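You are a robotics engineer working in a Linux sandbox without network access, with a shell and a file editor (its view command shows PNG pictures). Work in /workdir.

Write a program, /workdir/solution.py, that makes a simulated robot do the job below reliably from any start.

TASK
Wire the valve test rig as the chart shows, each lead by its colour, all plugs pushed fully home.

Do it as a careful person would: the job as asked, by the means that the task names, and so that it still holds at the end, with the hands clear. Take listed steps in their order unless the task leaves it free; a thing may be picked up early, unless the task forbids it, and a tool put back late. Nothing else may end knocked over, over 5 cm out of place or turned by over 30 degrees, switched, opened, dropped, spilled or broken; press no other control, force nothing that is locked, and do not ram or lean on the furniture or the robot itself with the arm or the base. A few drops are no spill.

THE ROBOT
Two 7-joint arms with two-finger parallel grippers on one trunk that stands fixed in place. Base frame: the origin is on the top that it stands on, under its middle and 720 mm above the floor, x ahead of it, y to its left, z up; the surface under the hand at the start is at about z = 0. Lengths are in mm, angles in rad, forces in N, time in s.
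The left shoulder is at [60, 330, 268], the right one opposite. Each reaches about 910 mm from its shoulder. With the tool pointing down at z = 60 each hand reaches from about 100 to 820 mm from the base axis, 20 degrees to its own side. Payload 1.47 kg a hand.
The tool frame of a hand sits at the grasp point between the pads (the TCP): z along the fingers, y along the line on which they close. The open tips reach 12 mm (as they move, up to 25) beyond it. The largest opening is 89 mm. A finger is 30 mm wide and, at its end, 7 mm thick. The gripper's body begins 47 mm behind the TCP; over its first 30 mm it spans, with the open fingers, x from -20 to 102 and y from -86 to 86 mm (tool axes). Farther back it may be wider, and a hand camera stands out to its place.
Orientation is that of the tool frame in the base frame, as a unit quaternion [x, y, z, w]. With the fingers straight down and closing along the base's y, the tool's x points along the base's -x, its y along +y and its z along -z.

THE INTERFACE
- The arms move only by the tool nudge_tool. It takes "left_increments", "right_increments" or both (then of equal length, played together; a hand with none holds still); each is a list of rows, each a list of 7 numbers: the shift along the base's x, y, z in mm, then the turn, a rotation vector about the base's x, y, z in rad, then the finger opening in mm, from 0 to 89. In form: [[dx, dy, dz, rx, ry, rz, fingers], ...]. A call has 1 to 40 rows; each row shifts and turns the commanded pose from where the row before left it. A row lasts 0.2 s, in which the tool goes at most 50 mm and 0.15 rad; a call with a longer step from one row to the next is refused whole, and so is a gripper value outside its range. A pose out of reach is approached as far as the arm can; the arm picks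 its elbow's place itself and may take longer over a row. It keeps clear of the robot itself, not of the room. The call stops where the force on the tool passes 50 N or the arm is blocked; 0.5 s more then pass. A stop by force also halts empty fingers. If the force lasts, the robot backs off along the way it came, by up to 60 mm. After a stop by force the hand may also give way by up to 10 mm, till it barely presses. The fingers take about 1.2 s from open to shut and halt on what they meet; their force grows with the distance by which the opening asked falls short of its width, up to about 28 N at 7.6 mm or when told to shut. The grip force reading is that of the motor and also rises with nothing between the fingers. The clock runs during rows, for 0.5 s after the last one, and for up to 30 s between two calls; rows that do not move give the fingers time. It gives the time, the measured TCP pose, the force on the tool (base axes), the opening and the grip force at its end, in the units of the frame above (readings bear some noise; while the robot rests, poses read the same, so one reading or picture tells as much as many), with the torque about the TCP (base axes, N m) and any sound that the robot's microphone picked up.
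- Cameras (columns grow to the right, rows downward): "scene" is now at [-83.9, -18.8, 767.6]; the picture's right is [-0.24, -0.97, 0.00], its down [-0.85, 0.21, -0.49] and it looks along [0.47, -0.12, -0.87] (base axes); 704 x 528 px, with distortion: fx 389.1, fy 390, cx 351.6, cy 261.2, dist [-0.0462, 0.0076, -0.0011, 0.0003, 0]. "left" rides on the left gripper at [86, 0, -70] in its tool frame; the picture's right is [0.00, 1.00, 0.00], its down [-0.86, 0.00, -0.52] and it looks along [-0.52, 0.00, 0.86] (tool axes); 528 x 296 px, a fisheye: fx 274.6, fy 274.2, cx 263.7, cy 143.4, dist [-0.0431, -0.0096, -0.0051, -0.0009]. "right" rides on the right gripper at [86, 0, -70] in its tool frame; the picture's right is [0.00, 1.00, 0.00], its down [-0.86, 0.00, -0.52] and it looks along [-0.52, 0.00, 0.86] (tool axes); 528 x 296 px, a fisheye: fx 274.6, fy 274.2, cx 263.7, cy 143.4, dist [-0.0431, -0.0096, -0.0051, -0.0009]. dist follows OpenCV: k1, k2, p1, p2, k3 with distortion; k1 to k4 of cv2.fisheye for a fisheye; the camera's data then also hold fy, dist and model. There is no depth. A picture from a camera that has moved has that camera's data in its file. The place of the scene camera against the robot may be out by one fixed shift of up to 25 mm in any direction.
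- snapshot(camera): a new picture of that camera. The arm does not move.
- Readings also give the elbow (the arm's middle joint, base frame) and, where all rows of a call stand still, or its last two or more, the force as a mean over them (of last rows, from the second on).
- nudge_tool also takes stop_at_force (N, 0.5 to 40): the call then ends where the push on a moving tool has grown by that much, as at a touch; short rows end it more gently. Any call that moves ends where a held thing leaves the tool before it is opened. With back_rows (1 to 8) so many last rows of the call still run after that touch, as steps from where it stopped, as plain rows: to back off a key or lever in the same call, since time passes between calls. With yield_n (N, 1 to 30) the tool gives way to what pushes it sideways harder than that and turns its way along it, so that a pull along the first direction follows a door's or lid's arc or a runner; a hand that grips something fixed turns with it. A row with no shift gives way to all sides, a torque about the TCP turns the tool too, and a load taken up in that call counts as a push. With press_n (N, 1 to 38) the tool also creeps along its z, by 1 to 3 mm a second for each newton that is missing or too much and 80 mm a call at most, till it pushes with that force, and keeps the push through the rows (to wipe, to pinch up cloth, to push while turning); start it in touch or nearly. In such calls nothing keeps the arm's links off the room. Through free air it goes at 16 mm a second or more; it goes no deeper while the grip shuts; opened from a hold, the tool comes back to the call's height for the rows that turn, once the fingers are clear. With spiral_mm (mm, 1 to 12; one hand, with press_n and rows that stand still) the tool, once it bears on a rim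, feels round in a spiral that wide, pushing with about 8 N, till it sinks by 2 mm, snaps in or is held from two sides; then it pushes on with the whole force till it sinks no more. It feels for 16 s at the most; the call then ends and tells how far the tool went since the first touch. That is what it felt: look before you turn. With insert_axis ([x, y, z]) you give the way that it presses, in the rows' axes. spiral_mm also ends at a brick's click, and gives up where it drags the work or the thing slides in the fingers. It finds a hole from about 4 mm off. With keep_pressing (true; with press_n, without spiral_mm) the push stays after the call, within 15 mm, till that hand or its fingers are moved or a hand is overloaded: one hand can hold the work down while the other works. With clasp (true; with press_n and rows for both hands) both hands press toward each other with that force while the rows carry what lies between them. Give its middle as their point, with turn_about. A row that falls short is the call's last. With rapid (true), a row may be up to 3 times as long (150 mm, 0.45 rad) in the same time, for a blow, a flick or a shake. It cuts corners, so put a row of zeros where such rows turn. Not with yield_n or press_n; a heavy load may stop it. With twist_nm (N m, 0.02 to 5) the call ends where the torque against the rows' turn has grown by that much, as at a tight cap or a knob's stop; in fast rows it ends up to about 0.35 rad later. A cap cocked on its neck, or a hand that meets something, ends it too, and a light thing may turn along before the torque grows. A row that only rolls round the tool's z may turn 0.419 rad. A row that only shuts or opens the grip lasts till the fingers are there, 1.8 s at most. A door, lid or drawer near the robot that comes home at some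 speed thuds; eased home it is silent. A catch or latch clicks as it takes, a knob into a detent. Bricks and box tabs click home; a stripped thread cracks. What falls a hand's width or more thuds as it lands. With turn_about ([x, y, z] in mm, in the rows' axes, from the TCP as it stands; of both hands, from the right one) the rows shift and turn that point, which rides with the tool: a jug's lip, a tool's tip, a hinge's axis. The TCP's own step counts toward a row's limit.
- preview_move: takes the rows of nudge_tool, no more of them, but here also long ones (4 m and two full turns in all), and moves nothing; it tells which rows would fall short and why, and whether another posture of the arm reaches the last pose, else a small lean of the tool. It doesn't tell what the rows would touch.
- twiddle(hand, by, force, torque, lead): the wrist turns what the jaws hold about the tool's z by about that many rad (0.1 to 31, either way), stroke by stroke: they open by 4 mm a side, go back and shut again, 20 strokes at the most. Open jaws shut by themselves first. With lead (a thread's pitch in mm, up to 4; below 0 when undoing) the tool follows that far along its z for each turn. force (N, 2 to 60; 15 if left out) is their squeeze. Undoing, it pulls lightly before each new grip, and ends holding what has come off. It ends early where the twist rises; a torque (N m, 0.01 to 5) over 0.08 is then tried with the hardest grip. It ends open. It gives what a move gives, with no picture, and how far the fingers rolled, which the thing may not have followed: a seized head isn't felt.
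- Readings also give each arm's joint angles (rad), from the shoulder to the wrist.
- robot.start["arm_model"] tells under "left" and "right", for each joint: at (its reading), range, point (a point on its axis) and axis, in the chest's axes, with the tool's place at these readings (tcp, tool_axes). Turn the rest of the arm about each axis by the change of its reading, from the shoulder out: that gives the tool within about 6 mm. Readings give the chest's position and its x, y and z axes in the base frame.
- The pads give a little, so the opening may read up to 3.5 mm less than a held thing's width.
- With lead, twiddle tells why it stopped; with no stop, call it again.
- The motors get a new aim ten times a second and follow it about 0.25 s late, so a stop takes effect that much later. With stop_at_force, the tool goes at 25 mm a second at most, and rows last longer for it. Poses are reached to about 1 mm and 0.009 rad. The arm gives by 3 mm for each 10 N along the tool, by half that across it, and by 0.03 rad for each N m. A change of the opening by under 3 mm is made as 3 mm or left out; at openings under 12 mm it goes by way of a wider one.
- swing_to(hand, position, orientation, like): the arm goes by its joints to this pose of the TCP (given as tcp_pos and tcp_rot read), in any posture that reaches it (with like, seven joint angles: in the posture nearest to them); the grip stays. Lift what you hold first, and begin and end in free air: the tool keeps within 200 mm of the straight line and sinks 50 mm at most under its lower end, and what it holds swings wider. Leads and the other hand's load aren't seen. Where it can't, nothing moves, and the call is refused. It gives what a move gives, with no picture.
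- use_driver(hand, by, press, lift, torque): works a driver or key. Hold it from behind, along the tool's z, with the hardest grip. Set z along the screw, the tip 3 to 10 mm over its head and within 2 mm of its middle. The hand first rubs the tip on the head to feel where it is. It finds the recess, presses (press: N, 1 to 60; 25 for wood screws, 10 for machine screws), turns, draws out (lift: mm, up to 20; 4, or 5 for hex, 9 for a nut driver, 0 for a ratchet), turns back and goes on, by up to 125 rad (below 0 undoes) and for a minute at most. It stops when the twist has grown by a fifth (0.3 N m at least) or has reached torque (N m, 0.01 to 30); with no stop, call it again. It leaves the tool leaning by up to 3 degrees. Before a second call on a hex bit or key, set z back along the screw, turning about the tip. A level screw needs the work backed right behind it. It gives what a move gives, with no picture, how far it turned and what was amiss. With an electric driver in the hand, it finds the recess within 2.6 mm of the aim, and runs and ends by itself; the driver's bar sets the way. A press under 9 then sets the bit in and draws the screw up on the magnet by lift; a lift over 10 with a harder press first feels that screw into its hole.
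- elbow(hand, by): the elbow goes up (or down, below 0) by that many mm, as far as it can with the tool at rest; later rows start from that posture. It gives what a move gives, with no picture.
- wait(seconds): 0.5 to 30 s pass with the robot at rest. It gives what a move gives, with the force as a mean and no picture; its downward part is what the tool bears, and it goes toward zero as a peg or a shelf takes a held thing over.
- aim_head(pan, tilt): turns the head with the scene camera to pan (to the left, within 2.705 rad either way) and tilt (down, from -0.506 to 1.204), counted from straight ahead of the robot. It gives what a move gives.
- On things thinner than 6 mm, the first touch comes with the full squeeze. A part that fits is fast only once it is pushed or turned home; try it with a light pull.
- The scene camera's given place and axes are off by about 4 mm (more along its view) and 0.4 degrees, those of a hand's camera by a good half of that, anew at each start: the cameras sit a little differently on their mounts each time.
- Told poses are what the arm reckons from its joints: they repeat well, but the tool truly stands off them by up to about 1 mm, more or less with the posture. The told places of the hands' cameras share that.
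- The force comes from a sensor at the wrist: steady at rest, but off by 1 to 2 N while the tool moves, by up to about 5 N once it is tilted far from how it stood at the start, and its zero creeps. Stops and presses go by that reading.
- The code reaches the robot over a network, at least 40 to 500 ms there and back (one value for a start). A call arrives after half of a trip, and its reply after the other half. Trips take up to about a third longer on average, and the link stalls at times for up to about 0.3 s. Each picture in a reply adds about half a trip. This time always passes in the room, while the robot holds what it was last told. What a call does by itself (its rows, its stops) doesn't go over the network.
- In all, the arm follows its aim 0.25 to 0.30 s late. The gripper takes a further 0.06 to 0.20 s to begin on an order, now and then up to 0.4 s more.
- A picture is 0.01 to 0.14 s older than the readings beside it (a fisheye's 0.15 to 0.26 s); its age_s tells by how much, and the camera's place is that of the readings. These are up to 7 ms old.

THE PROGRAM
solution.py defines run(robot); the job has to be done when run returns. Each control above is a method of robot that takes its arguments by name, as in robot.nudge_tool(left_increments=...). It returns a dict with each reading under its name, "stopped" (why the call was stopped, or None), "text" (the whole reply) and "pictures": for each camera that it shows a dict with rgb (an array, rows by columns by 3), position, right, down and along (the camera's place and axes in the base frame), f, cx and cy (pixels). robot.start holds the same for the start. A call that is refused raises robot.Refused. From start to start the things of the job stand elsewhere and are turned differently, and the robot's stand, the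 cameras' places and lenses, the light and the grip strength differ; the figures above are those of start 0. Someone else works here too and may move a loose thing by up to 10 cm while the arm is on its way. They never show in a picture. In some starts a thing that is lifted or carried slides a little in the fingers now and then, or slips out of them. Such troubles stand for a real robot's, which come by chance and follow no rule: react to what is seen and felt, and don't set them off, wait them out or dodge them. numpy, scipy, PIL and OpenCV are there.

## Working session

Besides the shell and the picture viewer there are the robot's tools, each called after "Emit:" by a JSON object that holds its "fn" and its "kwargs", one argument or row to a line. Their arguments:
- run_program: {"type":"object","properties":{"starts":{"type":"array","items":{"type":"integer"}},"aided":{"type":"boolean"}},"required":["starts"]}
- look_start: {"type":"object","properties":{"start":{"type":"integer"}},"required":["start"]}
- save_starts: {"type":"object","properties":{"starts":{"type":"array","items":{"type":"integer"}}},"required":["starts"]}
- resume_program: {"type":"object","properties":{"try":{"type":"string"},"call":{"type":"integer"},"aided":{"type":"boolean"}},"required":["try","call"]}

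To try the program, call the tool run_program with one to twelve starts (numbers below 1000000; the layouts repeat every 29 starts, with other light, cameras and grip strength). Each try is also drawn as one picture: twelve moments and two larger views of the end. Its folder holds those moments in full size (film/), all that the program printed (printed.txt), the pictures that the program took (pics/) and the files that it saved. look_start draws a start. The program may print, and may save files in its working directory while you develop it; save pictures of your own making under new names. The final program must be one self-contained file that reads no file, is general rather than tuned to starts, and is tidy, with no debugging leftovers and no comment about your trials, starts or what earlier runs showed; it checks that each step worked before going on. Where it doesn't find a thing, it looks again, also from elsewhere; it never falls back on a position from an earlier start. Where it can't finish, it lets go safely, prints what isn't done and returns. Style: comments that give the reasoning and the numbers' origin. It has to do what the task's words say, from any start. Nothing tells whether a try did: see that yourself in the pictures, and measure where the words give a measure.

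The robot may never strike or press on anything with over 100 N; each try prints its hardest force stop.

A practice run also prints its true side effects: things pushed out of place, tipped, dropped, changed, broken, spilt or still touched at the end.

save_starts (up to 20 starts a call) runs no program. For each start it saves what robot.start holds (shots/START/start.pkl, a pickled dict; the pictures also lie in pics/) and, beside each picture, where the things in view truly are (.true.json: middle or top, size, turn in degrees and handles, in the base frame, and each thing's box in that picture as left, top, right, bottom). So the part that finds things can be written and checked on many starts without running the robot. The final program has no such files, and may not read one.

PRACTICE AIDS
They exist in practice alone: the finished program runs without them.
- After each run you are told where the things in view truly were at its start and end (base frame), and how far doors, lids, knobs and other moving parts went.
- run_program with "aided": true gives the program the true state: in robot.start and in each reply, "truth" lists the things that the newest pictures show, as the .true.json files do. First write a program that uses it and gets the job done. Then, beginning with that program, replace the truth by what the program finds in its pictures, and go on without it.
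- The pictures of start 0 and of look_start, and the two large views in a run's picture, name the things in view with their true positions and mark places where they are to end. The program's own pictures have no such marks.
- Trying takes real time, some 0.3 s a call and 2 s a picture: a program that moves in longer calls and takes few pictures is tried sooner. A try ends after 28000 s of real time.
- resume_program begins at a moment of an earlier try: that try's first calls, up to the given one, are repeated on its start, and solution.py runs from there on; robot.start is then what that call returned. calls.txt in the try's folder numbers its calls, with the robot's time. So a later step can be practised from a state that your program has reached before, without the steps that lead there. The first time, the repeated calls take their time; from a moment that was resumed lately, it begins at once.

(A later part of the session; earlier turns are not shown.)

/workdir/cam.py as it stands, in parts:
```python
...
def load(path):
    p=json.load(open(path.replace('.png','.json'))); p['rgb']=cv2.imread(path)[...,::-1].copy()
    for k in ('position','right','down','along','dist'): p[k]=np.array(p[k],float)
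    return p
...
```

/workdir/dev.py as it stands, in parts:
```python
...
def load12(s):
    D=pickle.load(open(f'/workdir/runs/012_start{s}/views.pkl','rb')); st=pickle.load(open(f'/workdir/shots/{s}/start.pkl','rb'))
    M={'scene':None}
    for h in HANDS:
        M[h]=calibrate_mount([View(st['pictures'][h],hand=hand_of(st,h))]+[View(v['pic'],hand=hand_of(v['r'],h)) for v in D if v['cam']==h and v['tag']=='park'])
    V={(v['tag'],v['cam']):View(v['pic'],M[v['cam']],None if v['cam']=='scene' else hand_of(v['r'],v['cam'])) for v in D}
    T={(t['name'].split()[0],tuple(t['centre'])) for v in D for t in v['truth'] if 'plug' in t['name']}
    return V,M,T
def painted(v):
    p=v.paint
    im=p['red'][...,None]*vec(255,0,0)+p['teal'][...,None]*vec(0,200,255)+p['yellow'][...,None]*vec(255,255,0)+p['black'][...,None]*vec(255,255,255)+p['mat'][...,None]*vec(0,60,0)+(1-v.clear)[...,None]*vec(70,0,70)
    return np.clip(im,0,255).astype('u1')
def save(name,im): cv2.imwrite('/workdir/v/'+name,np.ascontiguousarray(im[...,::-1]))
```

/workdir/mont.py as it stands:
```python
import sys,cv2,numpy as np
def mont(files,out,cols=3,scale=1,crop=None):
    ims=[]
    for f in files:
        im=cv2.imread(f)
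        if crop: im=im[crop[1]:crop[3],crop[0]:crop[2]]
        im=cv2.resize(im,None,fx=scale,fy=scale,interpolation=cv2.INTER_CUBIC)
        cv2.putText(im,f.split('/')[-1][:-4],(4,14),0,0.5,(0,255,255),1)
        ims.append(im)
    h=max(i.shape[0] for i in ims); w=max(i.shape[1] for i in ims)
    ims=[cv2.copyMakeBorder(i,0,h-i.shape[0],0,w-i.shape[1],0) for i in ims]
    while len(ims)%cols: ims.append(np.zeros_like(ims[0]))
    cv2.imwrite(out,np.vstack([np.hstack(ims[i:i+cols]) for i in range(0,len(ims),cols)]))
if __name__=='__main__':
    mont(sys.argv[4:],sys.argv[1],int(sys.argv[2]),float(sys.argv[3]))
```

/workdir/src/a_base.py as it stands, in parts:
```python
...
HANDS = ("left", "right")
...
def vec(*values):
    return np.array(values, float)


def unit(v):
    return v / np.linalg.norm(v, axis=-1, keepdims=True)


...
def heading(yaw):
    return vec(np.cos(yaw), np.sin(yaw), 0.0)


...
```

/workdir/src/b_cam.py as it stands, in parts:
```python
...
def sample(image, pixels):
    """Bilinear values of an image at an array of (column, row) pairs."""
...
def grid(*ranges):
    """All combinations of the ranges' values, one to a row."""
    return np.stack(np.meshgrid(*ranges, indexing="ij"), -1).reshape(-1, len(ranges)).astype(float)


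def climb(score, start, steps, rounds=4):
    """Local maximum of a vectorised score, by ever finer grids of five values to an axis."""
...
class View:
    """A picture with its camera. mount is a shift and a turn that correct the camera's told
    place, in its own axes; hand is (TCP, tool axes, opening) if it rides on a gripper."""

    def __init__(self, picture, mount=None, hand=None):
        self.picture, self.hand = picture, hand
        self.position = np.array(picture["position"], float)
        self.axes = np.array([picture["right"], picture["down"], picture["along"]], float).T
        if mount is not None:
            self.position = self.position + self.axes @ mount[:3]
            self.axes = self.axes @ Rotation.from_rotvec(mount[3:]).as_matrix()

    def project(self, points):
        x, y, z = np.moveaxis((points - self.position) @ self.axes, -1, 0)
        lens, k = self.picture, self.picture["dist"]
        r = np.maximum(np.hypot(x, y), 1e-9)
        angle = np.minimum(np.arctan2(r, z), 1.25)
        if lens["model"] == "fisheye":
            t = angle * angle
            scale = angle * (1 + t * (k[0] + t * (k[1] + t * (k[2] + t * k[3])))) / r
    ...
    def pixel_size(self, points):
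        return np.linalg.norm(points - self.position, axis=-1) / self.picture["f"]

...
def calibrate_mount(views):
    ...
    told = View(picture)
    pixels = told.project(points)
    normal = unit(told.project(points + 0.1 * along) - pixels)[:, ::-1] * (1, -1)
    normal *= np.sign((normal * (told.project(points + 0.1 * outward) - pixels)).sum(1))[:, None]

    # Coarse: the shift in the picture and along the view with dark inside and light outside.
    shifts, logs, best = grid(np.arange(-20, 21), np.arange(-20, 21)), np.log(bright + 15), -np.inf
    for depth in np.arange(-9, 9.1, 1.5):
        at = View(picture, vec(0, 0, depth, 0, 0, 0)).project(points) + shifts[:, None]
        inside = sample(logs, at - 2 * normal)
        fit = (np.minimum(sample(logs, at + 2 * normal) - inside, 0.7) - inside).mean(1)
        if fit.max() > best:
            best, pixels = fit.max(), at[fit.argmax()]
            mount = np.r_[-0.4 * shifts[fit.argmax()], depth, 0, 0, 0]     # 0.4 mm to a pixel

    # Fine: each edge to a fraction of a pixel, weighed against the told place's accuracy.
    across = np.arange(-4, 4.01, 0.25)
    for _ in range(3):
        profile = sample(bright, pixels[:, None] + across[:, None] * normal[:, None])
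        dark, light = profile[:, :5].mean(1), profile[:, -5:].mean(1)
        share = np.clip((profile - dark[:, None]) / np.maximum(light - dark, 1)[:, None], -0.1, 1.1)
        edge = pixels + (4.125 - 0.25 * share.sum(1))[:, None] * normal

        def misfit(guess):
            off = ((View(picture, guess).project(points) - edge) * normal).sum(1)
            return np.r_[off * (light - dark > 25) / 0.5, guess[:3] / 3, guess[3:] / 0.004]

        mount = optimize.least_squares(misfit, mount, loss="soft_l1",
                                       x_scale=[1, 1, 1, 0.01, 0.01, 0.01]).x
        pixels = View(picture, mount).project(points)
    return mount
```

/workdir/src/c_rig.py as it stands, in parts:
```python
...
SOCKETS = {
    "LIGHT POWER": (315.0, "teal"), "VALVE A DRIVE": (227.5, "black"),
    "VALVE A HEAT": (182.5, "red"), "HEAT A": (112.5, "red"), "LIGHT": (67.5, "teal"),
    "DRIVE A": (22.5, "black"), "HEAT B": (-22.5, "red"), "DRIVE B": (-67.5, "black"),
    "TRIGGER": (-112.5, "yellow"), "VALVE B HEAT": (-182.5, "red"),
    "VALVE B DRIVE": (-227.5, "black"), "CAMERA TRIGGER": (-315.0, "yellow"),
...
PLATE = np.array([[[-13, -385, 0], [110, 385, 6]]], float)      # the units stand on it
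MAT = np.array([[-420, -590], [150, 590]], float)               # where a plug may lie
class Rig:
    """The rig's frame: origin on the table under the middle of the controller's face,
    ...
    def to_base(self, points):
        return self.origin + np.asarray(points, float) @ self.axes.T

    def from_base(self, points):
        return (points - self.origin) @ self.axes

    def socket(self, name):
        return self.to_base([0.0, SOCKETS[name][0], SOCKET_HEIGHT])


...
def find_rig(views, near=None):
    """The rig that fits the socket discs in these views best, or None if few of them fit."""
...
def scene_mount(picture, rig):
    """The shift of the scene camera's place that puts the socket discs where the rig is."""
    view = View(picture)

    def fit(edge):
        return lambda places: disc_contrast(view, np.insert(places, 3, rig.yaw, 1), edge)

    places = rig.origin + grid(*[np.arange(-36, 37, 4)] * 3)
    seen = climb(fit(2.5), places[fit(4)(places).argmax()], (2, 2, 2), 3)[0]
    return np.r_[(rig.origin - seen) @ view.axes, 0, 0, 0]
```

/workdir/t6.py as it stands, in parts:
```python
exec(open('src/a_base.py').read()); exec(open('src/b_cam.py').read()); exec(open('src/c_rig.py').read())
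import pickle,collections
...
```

View /workdir/v/m.png

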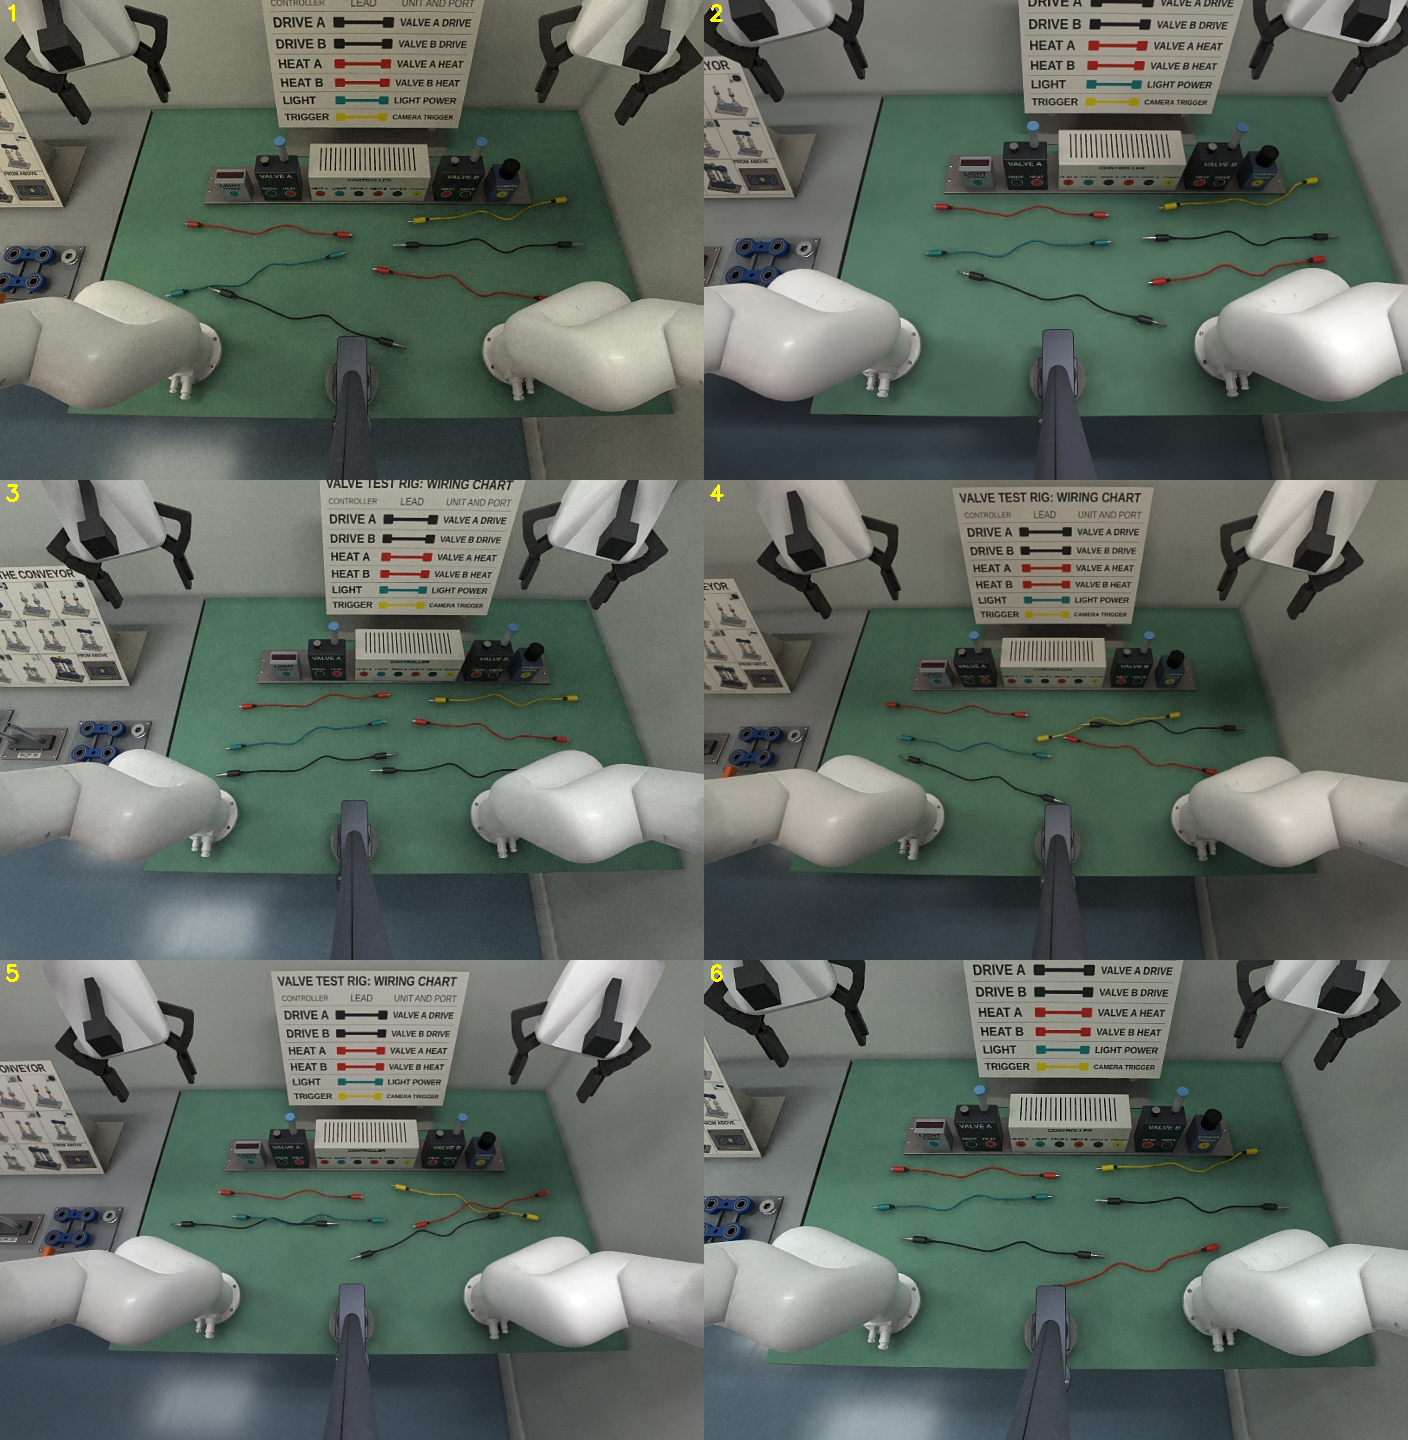

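```bash
cd /workdir && ls runs/007_start0/pics | grep png | tr '\n' ' ' ; cat src/x_exp1.py | head -90
```

```text
000_left.png 000_right.png 000_scene.png 004_scene.png 005_left.png 006_right.png 010_right.png 012_right.png 017_right.png 019_right.png 027_right.png 028_scene.png 030_right.png 032_right.png 036_right.png 040_right.png 044_right.png 046_right.png 048_right.png 051_right.png 053_scene.png 054_left.png 055_right.png 058_left.png 061_left.png 065_left.png 068_left.png 076_left.png 077_scene.png 079_left.png 081_left.png 085_left.png 089_left.png 092_left.png 095_left.png 097_left.png 099_left.png 102_scene.png 103_left.png 104_right.png 107_right.png 110_right.png 114_right.png 117_right.png 125_right.png 126_scene.png 128_right.png 130_right.png 133_right.png 137_right.png 140_right.png 143_right.png 145_right.png 147_right.png 149_scene.png 150_left.png 151_right.png 154_left.png 156_left.png 161_left.png 163_left.png 171_left.png 172_scene.png 174_left.png 176_left.png 179_left.png 183_left.png 186_left.png 188_left.png 190_left.png 193_left.png 195_scene.png 196_left.png 197_right.png 200_right.png 202_right.png 207_right.png 209_right.png 216_right.png 217_scene.png 219_right.png 221_right.png 224_right.png 228_right.png 231_right.png 233_right.png 235_right.png 237_right.png 239_scene.png 240_left.png 241_right.png 244_left.png 246_left.png 250_left.png 253_left.png 260_left.png 261_scene.png 263_left.png 265_left.png 268_left.png 271_left.png 275_left.png 277_left.png 279_left.png 281_left.png 283_scene.png 284_left.png 285_right.png 
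import time
np.set_printoptions(precision=2,suppress=True,linewidth=200)
LOG=open('log.txt','w')
def log(*a): print(*a,file=LOG,flush=True)
TILT=np.radians(12)
def run(robot):
    st={'r':robot.start}; d=np.radians; rig=Rig(424.5,-138.3)
    def cur(h): r=st['r']; return np.array(r[h+'_tcp_pos']),Rotation.from_quat(r[h+'_tcp_rot']).as_matrix()
    def rep(tag,h,r):
        st['r']=r
        log(tag,h,r['time'],np.array(r[h+'_tcp_pos']),'F',r[h+'_force'],'op',r[h+'_opening'],r[h+'_grasp_force'],np.array(r[h+'_joint angles']),(r['stopped'] or '')[:200],{k:v for k,v in r.items() if not k.startswith(('left','right','chest','head')) and k not in('text','truth','pictures','stopped','time')})
        return r
    def swing(h,p,R,q=None):
        if q is None: q=plan_postures(rig,h,[(p,R)])[1][0]
        return rep('swing',h,robot.swing_to(hand=h,position=[float(v) for v in p],orientation=Rotation.from_matrix(R).as_quat().tolist(),like=q.tolist()))
    def move(h,p,R,op,step=30,n0=1,hold=0,tag='move',**kw):
        p0,R0=cur(h); dd=p-p0; w=Rotation.from_matrix(R@R0.T).as_rotvec()
        n=int(max(n0,np.ceil(np.linalg.norm(dd)/step),np.ceil(np.linalg.norm(w)/0.13)))
        rows=[list(dd/n)+list(w/n)+[op]]*n+[[0]*6+[op]]*hold
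        return rep(tag,h,robot.nudge_tool(**{h+'_increments':rows},**kw))
    def still(h,op,n=1,tag='still',**kw): return rep(tag,h,robot.nudge_tool(**{h+'_increments':[[0]*6+[op]]*n},**kw))
    def park(h): swing(h,vec(290,270*SIDE[h],450),tool_axes(d(20)*SIDE[h],d(-20)))
    def truth(col,near):
        T=[t for c in ('scene','left','right') for t in robot.snapshot(camera=c)['truth']]
        log('truth',sorted({(t['name'],tuple(t['centre'])) for t in T if 'plug' in t['name']}))
        c=min((np.array(t['centre']) for t in T if t['name']==col+' plug' and t['centre'][2]<20),key=lambda c:np.linalg.norm(c[:2]-near))
        e=min((np.array(k) for t in T if t['name']==col+' lead' for k in t['corners']),key=lambda k:np.linalg.norm(k-c))
        a=unit((c-e)*(1,1,0)); return c+a*(24-(38+PIN[col])/2),np.arctan2(a[1],a[0])
    for h in HANDS: park(h)
    st['r']=robot.aim_head(pan=0.0,tilt=1.15)
    for h,col,near,sock,off in JOBS:
        c,yaw=truth(col,near); log('=====',h,col,sock,c,np.degrees(yaw),off)
        if h=='left': yaw=yaw%(2*np.pi)
        else: yaw=-(-yaw%(2*np.pi))
        a=heading(yaw); R=tool_axes(yaw,TILT); corner=vec(15,0,24.9)
        g=c*(1,1,0)-19.3*a-R@corner
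        S=rig.socket(sock)+vec(0,*off); R1=tool_axes(0,TILT)
        held=R.T@(c*(1,1,0)+Z*RADIUS[col]-(g+.5*Z))
        seat=S-X*14-R1@held
        pre=seat-X*(PIN[col]+25)+35*Z
        A=g+45*Z; A2=A.copy(); A2[0]=min(A[0],424-110); B=pre.copy(); B[0]=min(B[0],424-110)
        n=4
        poses=[(A,R)]+[(A2+(B-A2)*k/n,tool_axes(yaw*(1-k/n),TILT)) for k in range(n+1)]+[(pre,R1),(seat,R1)]
        cost,Q=plan_postures(rig,h,[(g,R)]+poses); log('cost',cost,'gap',hand_gap(rig,g,R),hand_gap(rig,seat,R1))
        still(h,28)
        swing(h,A+60*Z,R,Q[1]); robot.snapshot(camera=h)
        move(h,g+6*Z,R,28); robot.snapshot(camera=h)
        move(h,g-4*Z,R,28,step=2,stop_at_force=3,tag='touch')
        move(h,cur(h)[0]+.5*Z,R,28)
        still(h,0,tag='grip'); robot.snapshot(camera=h)
        move(h,A,R,0); robot.snapshot(camera=h)
        for (p,Rk),q in list(zip(poses,Q[1:]))[1:-1]: swing(h,p,Rk,q)
        robot.snapshot(camera=h); robot.snapshot(camera='scene')
        move(h,seat-X*(PIN[col]+25),R1,0); robot.snapshot(camera=h)
        move(h,seat-X*(PIN[col]+6),R1,0,hold=2); robot.snapshot(camera=h)
        log('seat',seat,'tip at panel',seat[0]-PIN[col])
        r=move(h,seat-X*(PIN[col]-5),R1,0,step=1,stop_at_force=4,tag='feel')
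        rep('wait',h,robot.wait(seconds=.5)); robot.snapshot(camera=h)
        still(h,0,n=3,tag='spiral',press_n=30,spiral_mm=4,insert_axis=[1,0,0])
        rep('wait',h,robot.wait(seconds=.5)); robot.snapshot(camera=h)
        still(h,0,n=10,tag='press',press_n=36,insert_axis=[1,0,0])
        rep('wait',h,robot.wait(seconds=.5)); robot.snapshot(camera=h)
        still(h,28,tag='open'); robot.snapshot(camera=h)
        move(h,cur(h)[0]+vec(-15,0,60),R1,28); robot.snapshot(camera=h)
        move(h,cur(h)[0]+vec(-50,0,70),R1,89); robot.snapshot(camera=h)
        park(h)
    truth('black',(0,0))
JOBS=[('right','red',(364,-50),'HEAT A',(0,0)),('left','red',(384,306),'VALVE A HEAT',(0,0)),
      ('right','teal',(268,-60),'LIGHT',(0,0)),('left','teal',(313,298),'LIGHT POWER',(2,0)),
      ('right','black',(197,-89),'DRIVE A',(0,0)),('left','black',(203,288),'VALVE A DRIVE',(0,2))]
```

```bash
cd /workdir && P=runs/007_start0/pics; python3 mont.py v/m.png 3 1 $P/010_right.png $P/012_right.png $P/019_right.png $P/107_right.png $P/110_right.png $P/117_right.png $P/200_right.png $P/202_right.png $P/209_right.png $P/244_left.png $P/246_left.png $P/265_left.png
```

```text
(no output)
```

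View /workdir/v/m.png

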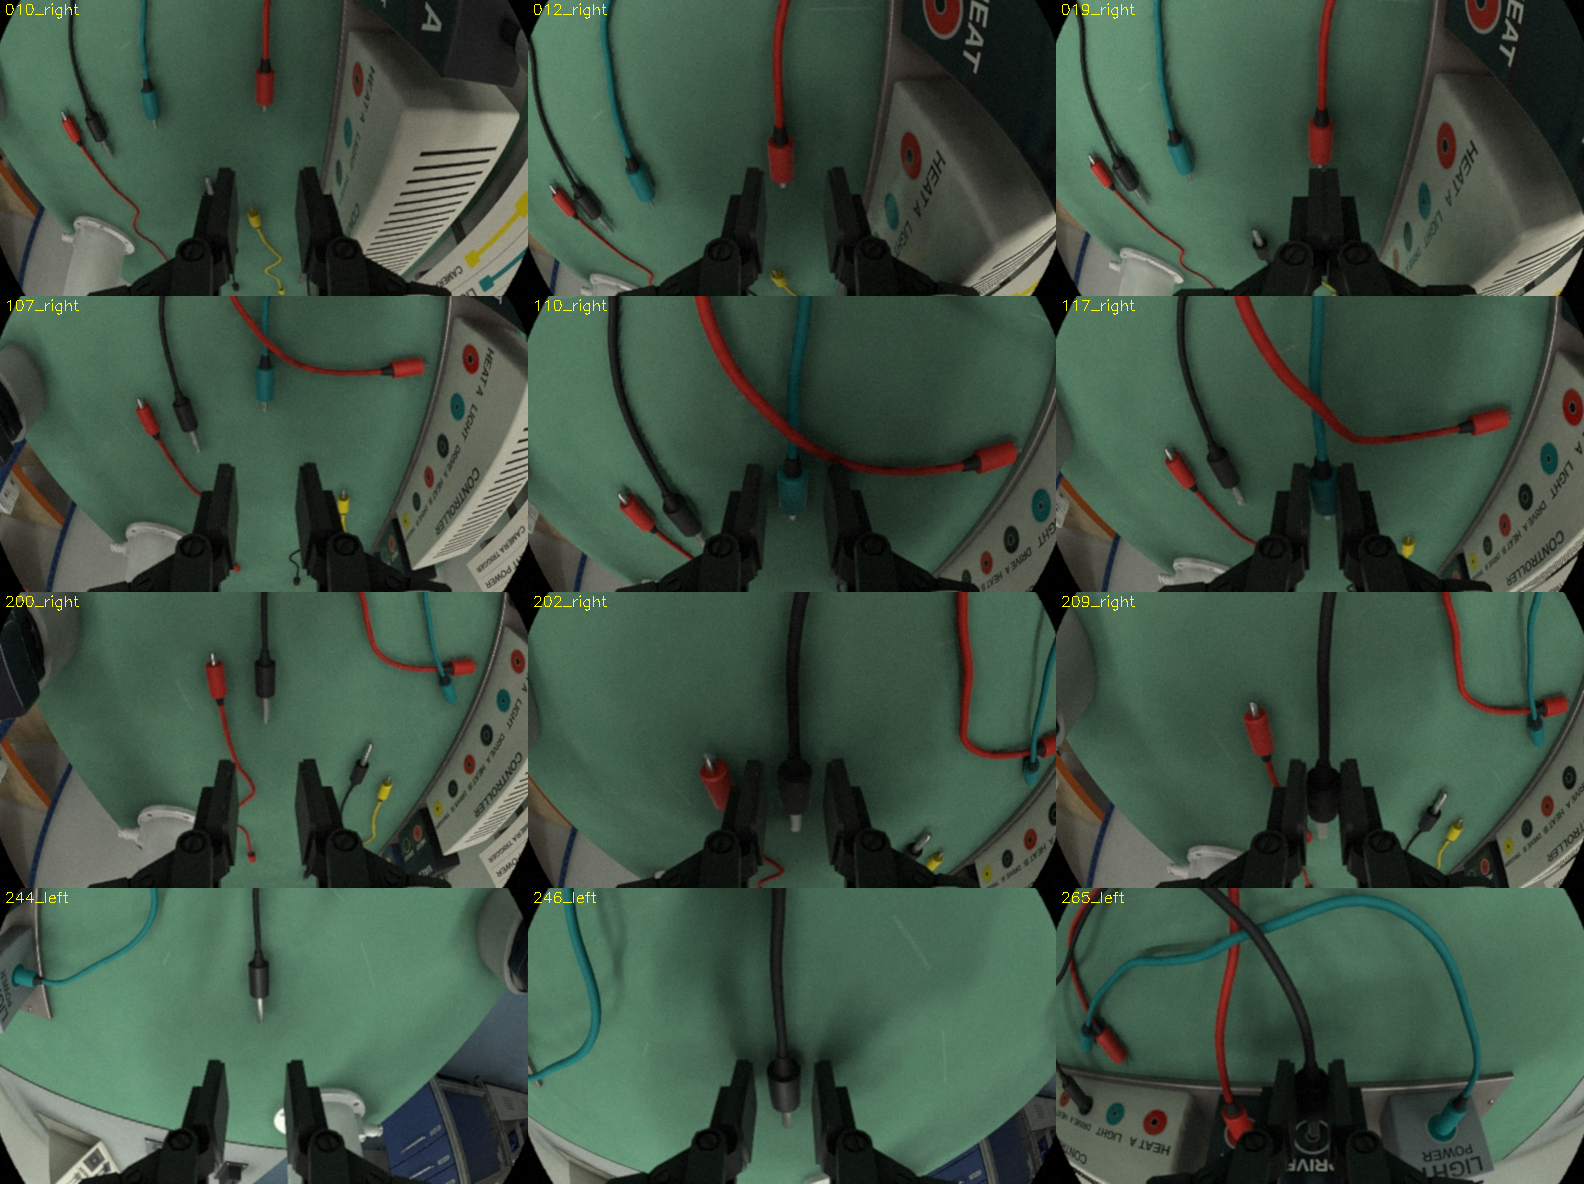

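```bash
cd /workdir && cat > t9.py <<'E'
exec(open('dev.py').read())
V,M,T=load12(0)
print(M)
rig=Rig(423.5,-137.6)
ims=[]
for k in (('panel','left'),('inner','left'),('inner','right'),('park','left')):
    v=V[k]; S=2
    im=cv2.resize(np.array(v.picture['rgb']),None,fx=S,fy=S,interpolation=cv2.INTER_CUBIC)
    for vv,c in ((v,(255,255,0)),(View(v.picture),(255,0,255))):
        for n in SOCKETS:
            a=np.linspace(0,6.283,40); P=rig.socket(n)+11*np.c_[0*a,np.cos(a),np.sin(a)]
            cv2.polylines(im,[np.round(((vv.project(P)+.5)*S-.5)*16).astype(np.int32)],True,c,1,cv2.LINE_AA,4)
    ims.append(im)
    print(k,v.hand[0],v.picture['f'],v.picture['dist'])
save('m.png',np.vstack(ims[:2]))
E
python3 t9.py
```

```text
{'scene': None, 'left': array([ 1.89,  0.51, -2.82,  0.01,  0.02, -0.  ]), 'right': array([-0.69,  1.94,  0.45,  0.  , -0.  ,  0.01])}
('panel', 'left') [249.8  95.  189.9] 274.6 [-0.04 -0.01 -0.01 -0.  ]
('inner', 'left') [250.1  94.9 260.1] 274.6 [-0.04 -0.01 -0.01 -0.  ]
('inner', 'right') [ 249.9 -224.9  259.7] 274.6 [-0.04 -0.01 -0.01 -0.  ]
('park', 'left') [280.2 280.3 450.3] 274.6 [-0.04 -0.01 -0.01 -0.  ]
```

View /workdir/v/m.png

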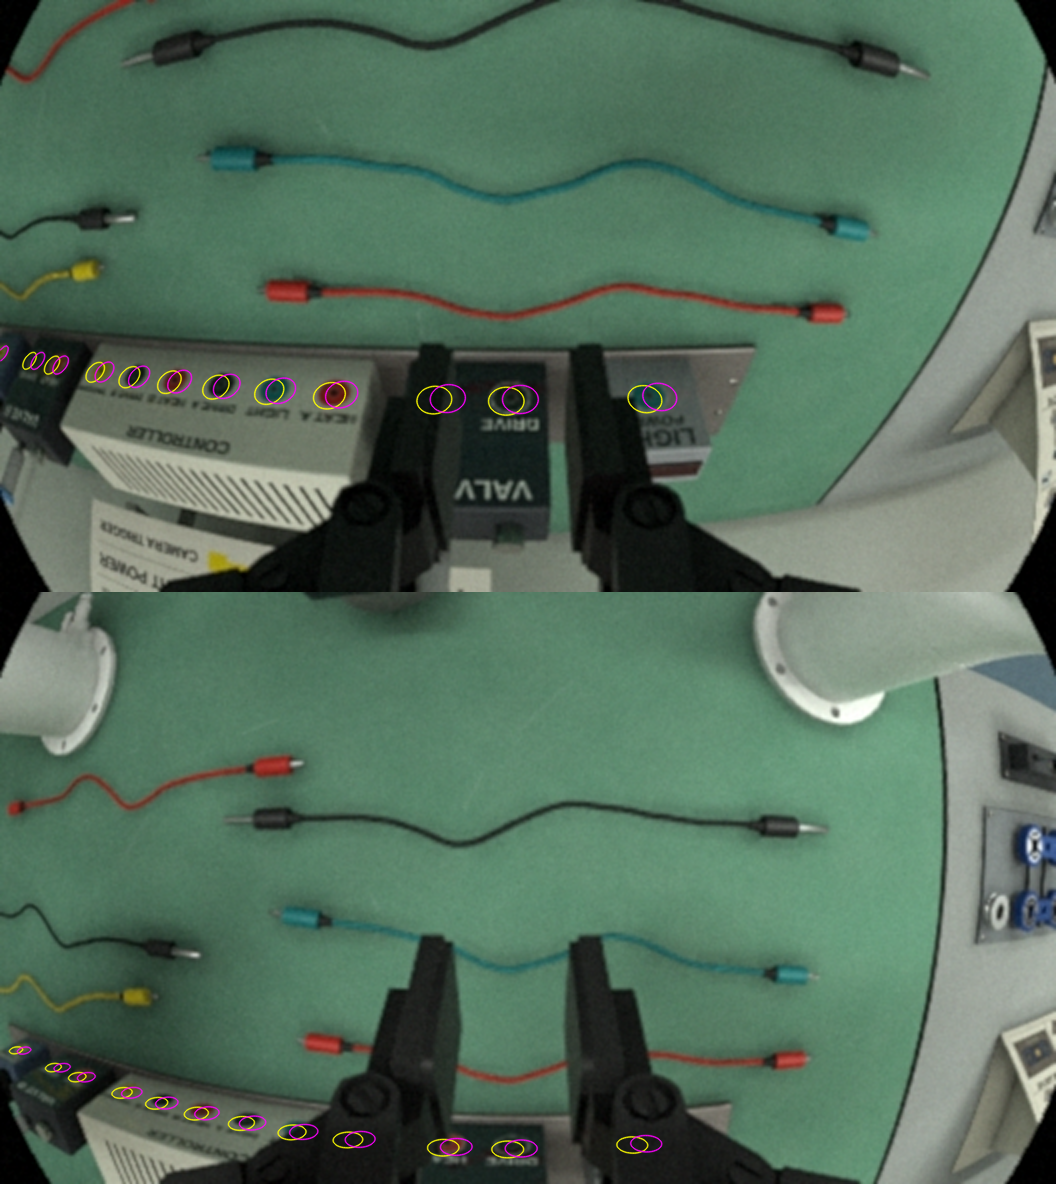

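```bash
cd /workdir && python3 - <<'E'
import re
s=open('src/b_cam.py').read()
s=s.replace('''    """A picture with its camera. mount is a shift and a turn that correct the camera's told
    place, in its own axes; hand is (TCP, tool axes, opening) if it rides on a gripper."""

    def __init__(self, picture, mount=None, hand=None):
        self.picture, self.hand = picture, hand
        self.position = np.array(picture["position"], float)
        self.axes = np.array([picture["right"], picture["down"], picture["along"]], float).T
        if mount is not None:
            self.position = self.position + self.axes @ mount[:3]
            self.axes = self.axes @ Rotation.from_rotvec(mount[3:]).as_matrix()
''','''    """A picture with its camera. mount is a shift that corrects the camera's told place, in
    its own axes; hand is (TCP, tool axes, opening) if it rides on a gripper."""

    def __init__(self, picture, mount=(0, 0, 0), hand=None):
        self.picture, self.hand = picture, hand
        self.axes = np.array([picture["right"], picture["down"], picture["along"]], float).T
        self.position = picture["position"] + self.axes @ mount
''')
s=s.replace("vec(0, 0, depth, 0, 0, 0)","depth * Z").replace("depth, 0, 0, 0]     #","depth]     #")
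s=s.replace("guess[:3] / 3, guess[3:] / 0.004]","guess / 3]")
s=s.replace('''mount = optimize.least_squares(misfit, mount, loss="soft_l1",
                                       x_scale=[1, 1, 1, 0.01, 0.01, 0.01]).x''','''mount = optimize.least_squares(misfit, mount, loss="soft_l1").x''')
open('src/b_cam.py','w').write(s)
s=open('src/c_rig.py').read()
s=s.replace("return np.r_[(rig.origin - seen) @ view.axes, 0, 0, 0]","return (rig.origin - seen) @ view.axes")
open('src/c_rig.py','w').write(s)
s=open('dev.py').read()
s=s.replace("M={'scene':None}","M={'scene':np.zeros(3)}")
open('dev.py','w').write(s)
E
cat > t8.py <<'E'
exec(open('dev.py').read())
out={}
for s in range(10):
    V,M,T=load12(s); t=time.time()
    r0=find_rig([V['park','scene']]); r1=find_rig([V['park',h] for h in HANDS],r0); r2=find_rig([V['panel','left']],r0); r3=find_rig([V['inner',h] for h in HANDS],r0)
    m=scene_mount(V['park','scene'].picture,r2 or r1 or r0)
    f=lambda r: None if r is None else np.r_[r.origin[:2],np.degrees(r.yaw)]
    print(s,f(r0),f(r1),f(r2),f(r3),m,M['left'],M['right'])
    r=r2 or r1 or r0
    out[s]=(np.r_[r.origin[:2],r.yaw],m)
pickle.dump(out,open('rigs12.pkl','wb'))
E
python3 t8.py; python3 - <<'E'
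import json,glob
for s in range(10):
    T=json.load(open(glob.glob(f'/workdir/shots/{s}/pics/*scene.true.json')[0]))
    T=T if isinstance(T,list) else T.get('things',T)
    print(s,[(t['name'],t.get('centre',t.get('top'))) for t in T if 'plug' not in t['name'] and 'lead' not in t['name']])
E
```

```text
0 [ 409.75 -124.62    0.17] [ 420.25 -140.38   -0.13] [ 423.5  -139.75   -0.04] [ 421.5  -139.38    0.26] [ 13.98 -10.75  -5.6 ] [ 4.52 -0.18 -2.54] [-1.29  1.82  0.52]
1 [404.88 -39.25  -0.09] [421.25 -38.75  -0.13] [422.25 -38.38  -0.43] [421.62 -39.12  -0.13] [  0.   -13.78  -7.52] [ 1.56 -1.36 -3.78] [-0.34 -0.76  0.32]
2 [ 426.38 -139.62    0.09] [ 419.88 -138.5    -0.26] [ 423.   -138.      0.09] [ 421.62 -137.88   -0.13] [-2.5   3.79 -4.99] [ 0.98 -2.42  5.84] [-0.65  3.43  1.16]
3 [ 424.62 -142.88   -0.13] [ 421.12 -139.38   -0.39] [ 423.12 -137.88    0.3 ] [ 422.38 -137.62   -0.04] [-5.99  3.33 -9.71] [0.29 0.16 1.51] [-1.1  -0.27 -1.42]
4 [410.38   7.5   -0.04] [424.    10.38  -0.21] [424.12  11.75   0.52] [424.    11.38   0.3 ] [ -3.99 -11.58  -1.38] [ 1.25 -3.12  4.05] [1.77 0.94 1.63]
5 [408.62 -37.88  -0.04] [422.38 -37.5   -0.13] [422.62 -38.38   0.04] [422.12 -38.     0.04] [  0.5  -10.04 -11.39] [ 0.71 -0.71  3.2 ] [ 4.79  1.34 -1.18]
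6 [426.   -29.88  -0.21] [421.   -37.62   0.34] [420.75 -36.88  -0.13] [421.12 -38.    -0.13] [  6.49   6.53 -11.13] [-0.72  3.32  3.01] [ 1.4  -1.64 -2.84]
7 [ 371.5  -139.5    -0.39] [ 370.88 -137.38   -0.09] [ 373.   -138.88    0.04] [ 371.38 -138.     -0.09] [ -4.01   0.92 -16.3 ] [ 0.53 -1.14  0.91] [-0.85 -0.64  4.28]
8 [ 421.25 -133.25    0.09] [ 421.12 -137.12   -0.09] [ 422.25 -137.62    0.04] [ 421.25 -137.12   -0.21] [  4.49   3.99 -29.15] [ 1.05 -0.6  -0.22] [-0.25 -1.43  7.99]
9 [351.62  97.25   0.3 ] None [372.75 111.25   0.26] [372.25 111.     0.09] [-13.98 -16.43  -8.54] [ 0.93  0.74 -1.2 ] [2.49 0.96 0.26]
0 []
1 []
2 []
3 []
4 []
5 []
6 []
7 []
8 []
9 []
```

```bash
cd /workdir && cat >> src/c_rig.py <<'E'
E
cat > src/d_plug.py <<'E'


# ------------------------------------------------------------------------------ the plugs

# A plug is a black cone, a round body and a pin; its place is the middle of the body.
CONE, BODY = 10.0, 28.0
RADIUS = {"red": 7.0, "teal": 7.0, "yellow": 7.0, "black": 8.0}
PIN = {"red": 10.0, "teal": 14.0, "yellow": 14.0, "black": 30.0}


class Plug:
    def __init__(self, colour, centre, axis, fit=1.0):
        self.colour, self.centre, self.axis, self.fit = colour, centre, axis, fit
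        self.yaw = np.arctan2(axis[1], axis[0])
        self.tail = centre - (BODY / 2 + CONE) * axis       # where the cable begins


def plug_fit(view, colour, centre, axis, edge):
    """How well plugs with these rows of middles and axes fit a view: about 1 where the colour
    fills the body's outline to edge mm from its rim and ends there, with the cable behind."""
    r, half = RADIUS[colour], BODY / 2
    sight = unit(centre - view.position)
    across = np.cross(axis, sight)
    sine = np.maximum(np.linalg.norm(across, axis=-1, keepdims=True), 0.3)
    across, slant = across / sine, (axis * sight).sum(-1, keepdims=True) / sine

    def shade(along, aside, paint=colour):
        """Mean of a paint over points along the axis, on a line that runs aside of it."""
        along = np.broadcast_to(along, (len(centre), np.shape(along)[-1]))
        return view.shade(paint, (centre + aside * across)[:, None]
                          + along[..., None] * axis[:, None]).mean(1)

    def bulge(aside):
        """Seen at a slant, the body's upper side lies this much farther along the axis."""
        return slant * np.sqrt(r * r - aside * aside)

    span, shoulder_line = np.linspace(-1, 1, 5) * (half - edge / sine), r - 1.3
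    inside = np.array([shade(span + bulge(t), t) for t in (edge - r, 0, r - edge)])
    beside = np.mean([shade([-11, -4, 4, 11], t) for t in (-r - edge, r + edge)], 0)
    beyond = np.mean([shade(vec(-1, 1) * (half + abs(bulge(t)) + edge / sine), t)
                      for t in (-shoulder_line, shoulder_line)], 0)
    fit = (inside.mean(0) + inside.min(0)) / 2 - 0.8 * beside - 0.4 * beyond
    rear, front = (way * (half + np.maximum(way * bulge(0), 0)) for way in (-1, 1))
    cone = np.mean([shade(rear - vec(3, 6), t, "black") - shade(front + vec(3, 6), t, "black")
                    for t in (-2.5, 0, 2.5)], 0)
    cable = shade(-vec(28, 32, 36), 0) - shade(vec(28, 32, 36), 0)
    return 0.8 * fit + 0.1 * cone + 0.1 * cable


def find_plugs(view, colour, spots):
    """The plugs of a colour that lie on the table at any of these spots, 3 mm apart."""
    def fit(edge):
        def score(places):
            x, y, yaw = places.T
            return plug_fit(view, colour, np.c_[x, y, 0 * x + RADIUS[colour]],
                            np.c_[np.cos(yaw), np.sin(yaw), 0 * x], edge)
        return score

    spots = spots * (1, 1, 0) + RADIUS[colour] * Z
    spots = spots[view.shade(colour, spots) > 0.5]
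    yaws = np.arange(24) * np.pi / 12
    places = np.c_[np.repeat(spots[:, :2], len(yaws), 0), np.tile(yaws, len(spots))]
    scores = fit(2.6)(places) if len(places) else np.zeros(0)
    found = []
    while len(scores) and scores.max() > 0.3:
        place = places[scores.argmax()]
        scores[np.linalg.norm(places[:, :2] - place[:2], axis=1) < 13] = 0
        edge = np.clip(1.3 * view.pixel_size(np.r_[place[:2], 0]), 1.0, 2.6)
        (x, y, yaw), score = climb(fit(edge), place, (1.2, 1.2, 0.1))
        found.append(Plug(colour, vec(x, y, RADIUS[colour]), heading(yaw), score))
    return found
E
cat > t10.py <<'E'
exec(open('dev.py').read())
R=pickle.load(open('rigs12.pkl','rb'))
def box_distance(points, boxes):
    gap = np.maximum(boxes[:, 0] - points[..., None, :], points[..., None, :] - boxes[:, 1])
    return np.linalg.norm(np.maximum(gap, 0), axis=-1).min(-1)
ims=[]
for s in range(10):
    V,M,T=load12(s); rig=Rig(*R[s][0]); V['park','scene']=View(V['park','scene'].picture,R[s][1])
    spots=rig.to_base(grid(np.arange(MAT[0,0],MAT[1,0],3),np.arange(MAT[0,1],MAT[1,1],3),[7]))
    spots=spots[box_distance(rig.from_base(spots),PLATE)>4]
    for k in (('park','scene'),('park','left'),('park','right')):
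        v=V[k]; t=time.time(); out=[]
        im=np.array(v.picture['rgb']).copy()
        for c in RADIUS:
            for p in find_plugs(v,c,spots):
                tt=[np.array(x[1]) for x in T if x[0]==c]
                cc=p.centre-p.axis*(24-(38+PIN[c])/2)
                e=min([np.linalg.norm((cc-x)[:2]) for x in tt]+[99])
                out.append(f"{c[0]}{p.fit:.2f}/{e:.0f}")
                a,b=np.round(v.project(np.array([p.centre,p.centre+40*p.axis]))).astype(int)
                cv2.arrowedLine(im,tuple(a.tolist()),tuple(b.tolist()),(255,255,255),1,cv2.LINE_AA,tipLength=.3)
                cv2.putText(im,f"{c[0]}{p.fit*100:.0f}",(int(a[0])-8,int(a[1])-7),0,.35,(255,255,0),1,cv2.LINE_AA)
        if s in (0,4,5,6): print(s,k[1],' '.join(out),round(time.time()-t,1))
        ims.append(im)
def tri(i): return np.hstack([np.pad(ims[3*i][:480],((0,112),(0,0),(0,0))),np.vstack(ims[3*i+1:3*i+3])])
save('m.png',np.vstack([tri(5),tri(6)]))
E
python3 t10.py
```

```text
0 scene r0.94/4 r0.93/1 r0.92/2 r0.43/11 r0.44/7 t0.81/3 t0.79/1 t0.46/14 y0.73/99 y0.72/99 y0.51/99 b0.75/3 b0.67/4 b0.69/4 b0.68/2 b0.58/28 b0.57/99 b0.54/33 b0.41/99 b0.49/28 b0.43/99 b0.42/99 b0.43/99 b0.42/99 b0.45/33 b0.37/99 b0.38/99 b0.37/99 b0.39/99 b0.37/99 b0.34/99 b0.42/9 b0.45/8 b0.46/13 b0.47/10 0.5
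0 left r0.88/2 r0.92/4 r0.83/4 t0.75/2 t0.74/5 y0.62/99 y0.51/99 b0.61/7 b0.66/3 b0.54/25 b0.68/2 b0.57/28 b0.47/33 b0.46/13 0.2
0 right r0.91/7 r0.91/5 r0.87/7 r0.77/14 r0.56/19 r0.51/13 t0.77/6 t0.61/13 y0.71/99 b0.76/6 b0.71/6 b0.70/5 b0.60/9 b0.57/40 b0.53/25 b0.47/25 b0.46/37 b0.44/4 b0.33/99 0.2
4 scene r0.83/2 r0.88/5 r0.84/2 r0.87/4 r0.45/10 r0.41/10 t0.76/4 t0.73/2 y0.61/99 y0.60/99 b0.65/4 b0.60/1 b0.58/3 b0.55/35 b0.60/4 b0.53/32 b0.52/29 b0.44/99 b0.47/99 b0.50/29 b0.41/99 b0.43/99 b0.39/99 b0.38/85 b0.37/99 b0.42/13 b0.37/13 0.5
4 left r0.92/3 r0.93/4 r0.85/4 r0.74/5 r0.59/9 r0.50/14 t0.82/3 t0.79/4 y0.74/99 y0.57/99 y0.52/99 b0.79/4 b0.76/4 b0.70/3 b0.59/30 b0.45/8 b0.51/34 b0.36/99 b0.52/32 b0.56/10 b0.36/99 b0.53/5 0.3
4 right r0.93/1 r0.94/2 r0.85/3 r0.74/5 r0.53/19 r0.51/7 r0.60/2 r0.58/11 r0.37/99 r0.43/11 t0.74/1 t0.63/9 t0.51/3 y0.73/99 y0.69/99 b0.86/1 b0.74/2 b0.54/34 b0.53/29 b0.50/4 b0.46/38 b0.52/12 0.3
5 scene r0.86/2 r0.84/1 r0.86/2 r0.87/2 r0.54/7 r0.46/9 r0.52/9 t0.76/3 t0.70/3 y0.63/99 y0.52/99 b0.58/28 b0.56/2 b0.57/1 b0.59/3 b0.56/4 b0.45/31 b0.42/99 b0.42/99 b0.41/99 b0.53/35 b0.40/99 b0.43/99 b0.44/32 b0.36/99 b0.40/99 b0.33/99 b0.41/8 b0.42/7 b0.41/10 0.4
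5 left r0.95/2 r0.93/0 r0.80/1 r0.52/9 t0.82/1 t0.81/3 y0.68/99 y0.53/99 b0.79/1 b0.73/2 b0.65/1 b0.62/30 b0.58/29 b0.59/1 b0.51/32 b0.49/13 b0.40/99 b0.42/99 b0.50/12 b0.37/99 b0.56/26 b0.37/99 b0.51/37 0.3
5 right r0.88/2 r0.87/2 r0.90/3 r0.73/7 r0.49/15 r0.47/7 r0.49/8 t0.75/2 t0.62/6 y0.69/99 y0.69/99 b0.74/1 b0.68/2 b0.72/4 b0.53/1 b0.55/33 b0.51/31 b0.54/26 b0.60/4 b0.52/29 b0.61/12 b0.49/10 0.3
6 scene r0.94/3 r0.95/7 r0.94/1 r0.60/15 r0.40/9 t0.82/1 t0.76/4 y0.71/99 y0.69/99 y0.51/99 b0.66/5 b0.64/2 b0.57/3 b0.59/1 b0.51/32 b0.48/99 b0.52/36 b0.46/99 b0.44/99 b0.46/29 b0.41/99 b0.44/99 b0.40/99 b0.46/36 b0.36/99 b0.38/99 b0.37/99 b0.34/99 b0.43/9 0.5
6 left r0.96/4 r0.91/3 r0.77/5 r0.52/15 r0.41/12 t0.84/3 t0.84/3 y0.68/99 y0.47/99 b0.83/2 b0.74/4 b0.73/4 b0.54/29 b0.61/27 b0.45/99 b0.54/31 b0.45/99 b0.44/99 b0.38/99 b0.64/11 b0.50/13 b0.32/99 b0.55/7 0.3
6 right r0.94/2 r0.86/3 r0.77/2 r0.53/7 r0.34/99 t0.80/1 t0.60/0 y0.74/99 y0.69/99 b0.76/1 b0.75/1 b0.78/1 b0.62/5 b0.60/31 b0.55/29 b0.53/30 b0.50/31 b0.50/11 0.3
```

View /workdir/v/m.png

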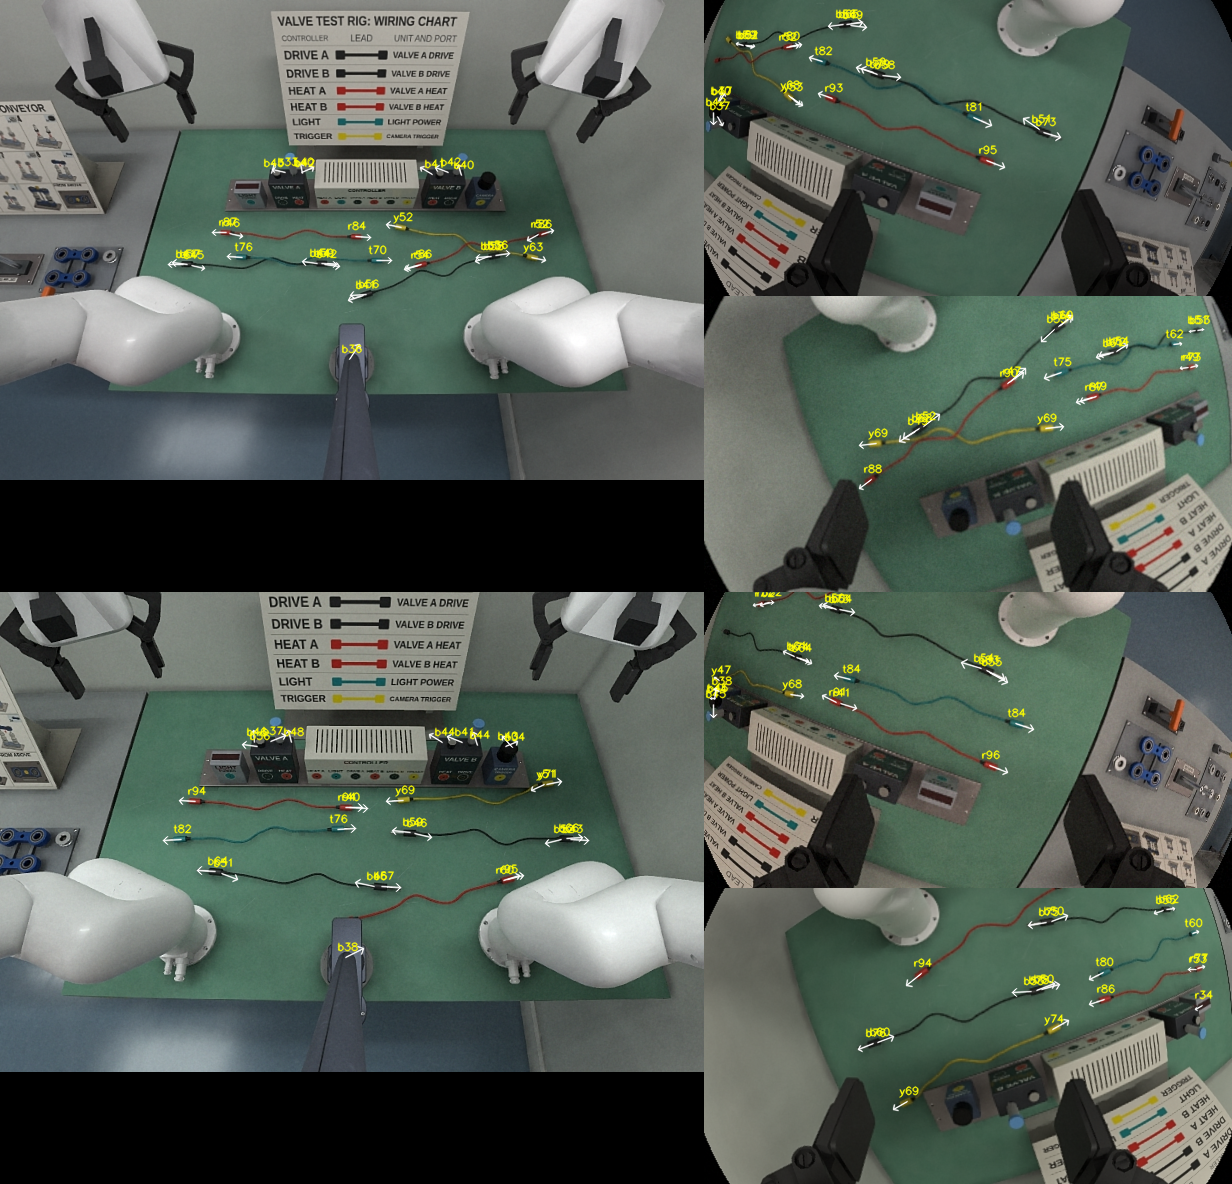

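```bash
cd /workdir && cat > t11.py <<'E'
exec(open('dev.py').read())
R=pickle.load(open('rigs12.pkl','rb'))
rows=[]
for s in (0,4,5,6):
    V,M,T=load12(s); rig=Rig(*R[s][0]); V['park','scene']=View(V['park','scene'].picture,R[s][1])
    spots=rig.to_base(grid(np.arange(MAT[0,0]+80,-15,3),np.arange(MAT[0,1],MAT[1,1],3),[7]))
    for k in (('park','scene'),('inner','left')):
        v=V[k]; tiles=[]
        P=[]
        for c,n in (('black',3),('yellow',1)):
            Q=[]
            for p in sorted(find_plugs(v,c,spots),key=lambda p:-p.fit):
                if all(np.linalg.norm(p.centre-q.centre)>30 for q in Q): Q.append(p)
            P+=(Q*3)[:n]
        for p in P:
            g=grid(np.arange(-16,16,.4),np.arange(-65,65,.4)); pts=p.centre+g[:,1:]*p.axis+g[:,:1]*np.cross(p.axis,Z)
            px=v.project(pts); sh=(80,325,3)
            tiles.append(np.vstack([sample(np.array(v.picture['rgb']),px).reshape(sh),sample(painted(v),px).reshape(sh)]))
        rows.append(np.hstack(tiles+[np.zeros_like(tiles[0])]*(4-len(tiles))))
save('m.png',np.vstack(rows))
E
python3 t11.py
```

```text
(no output)
```

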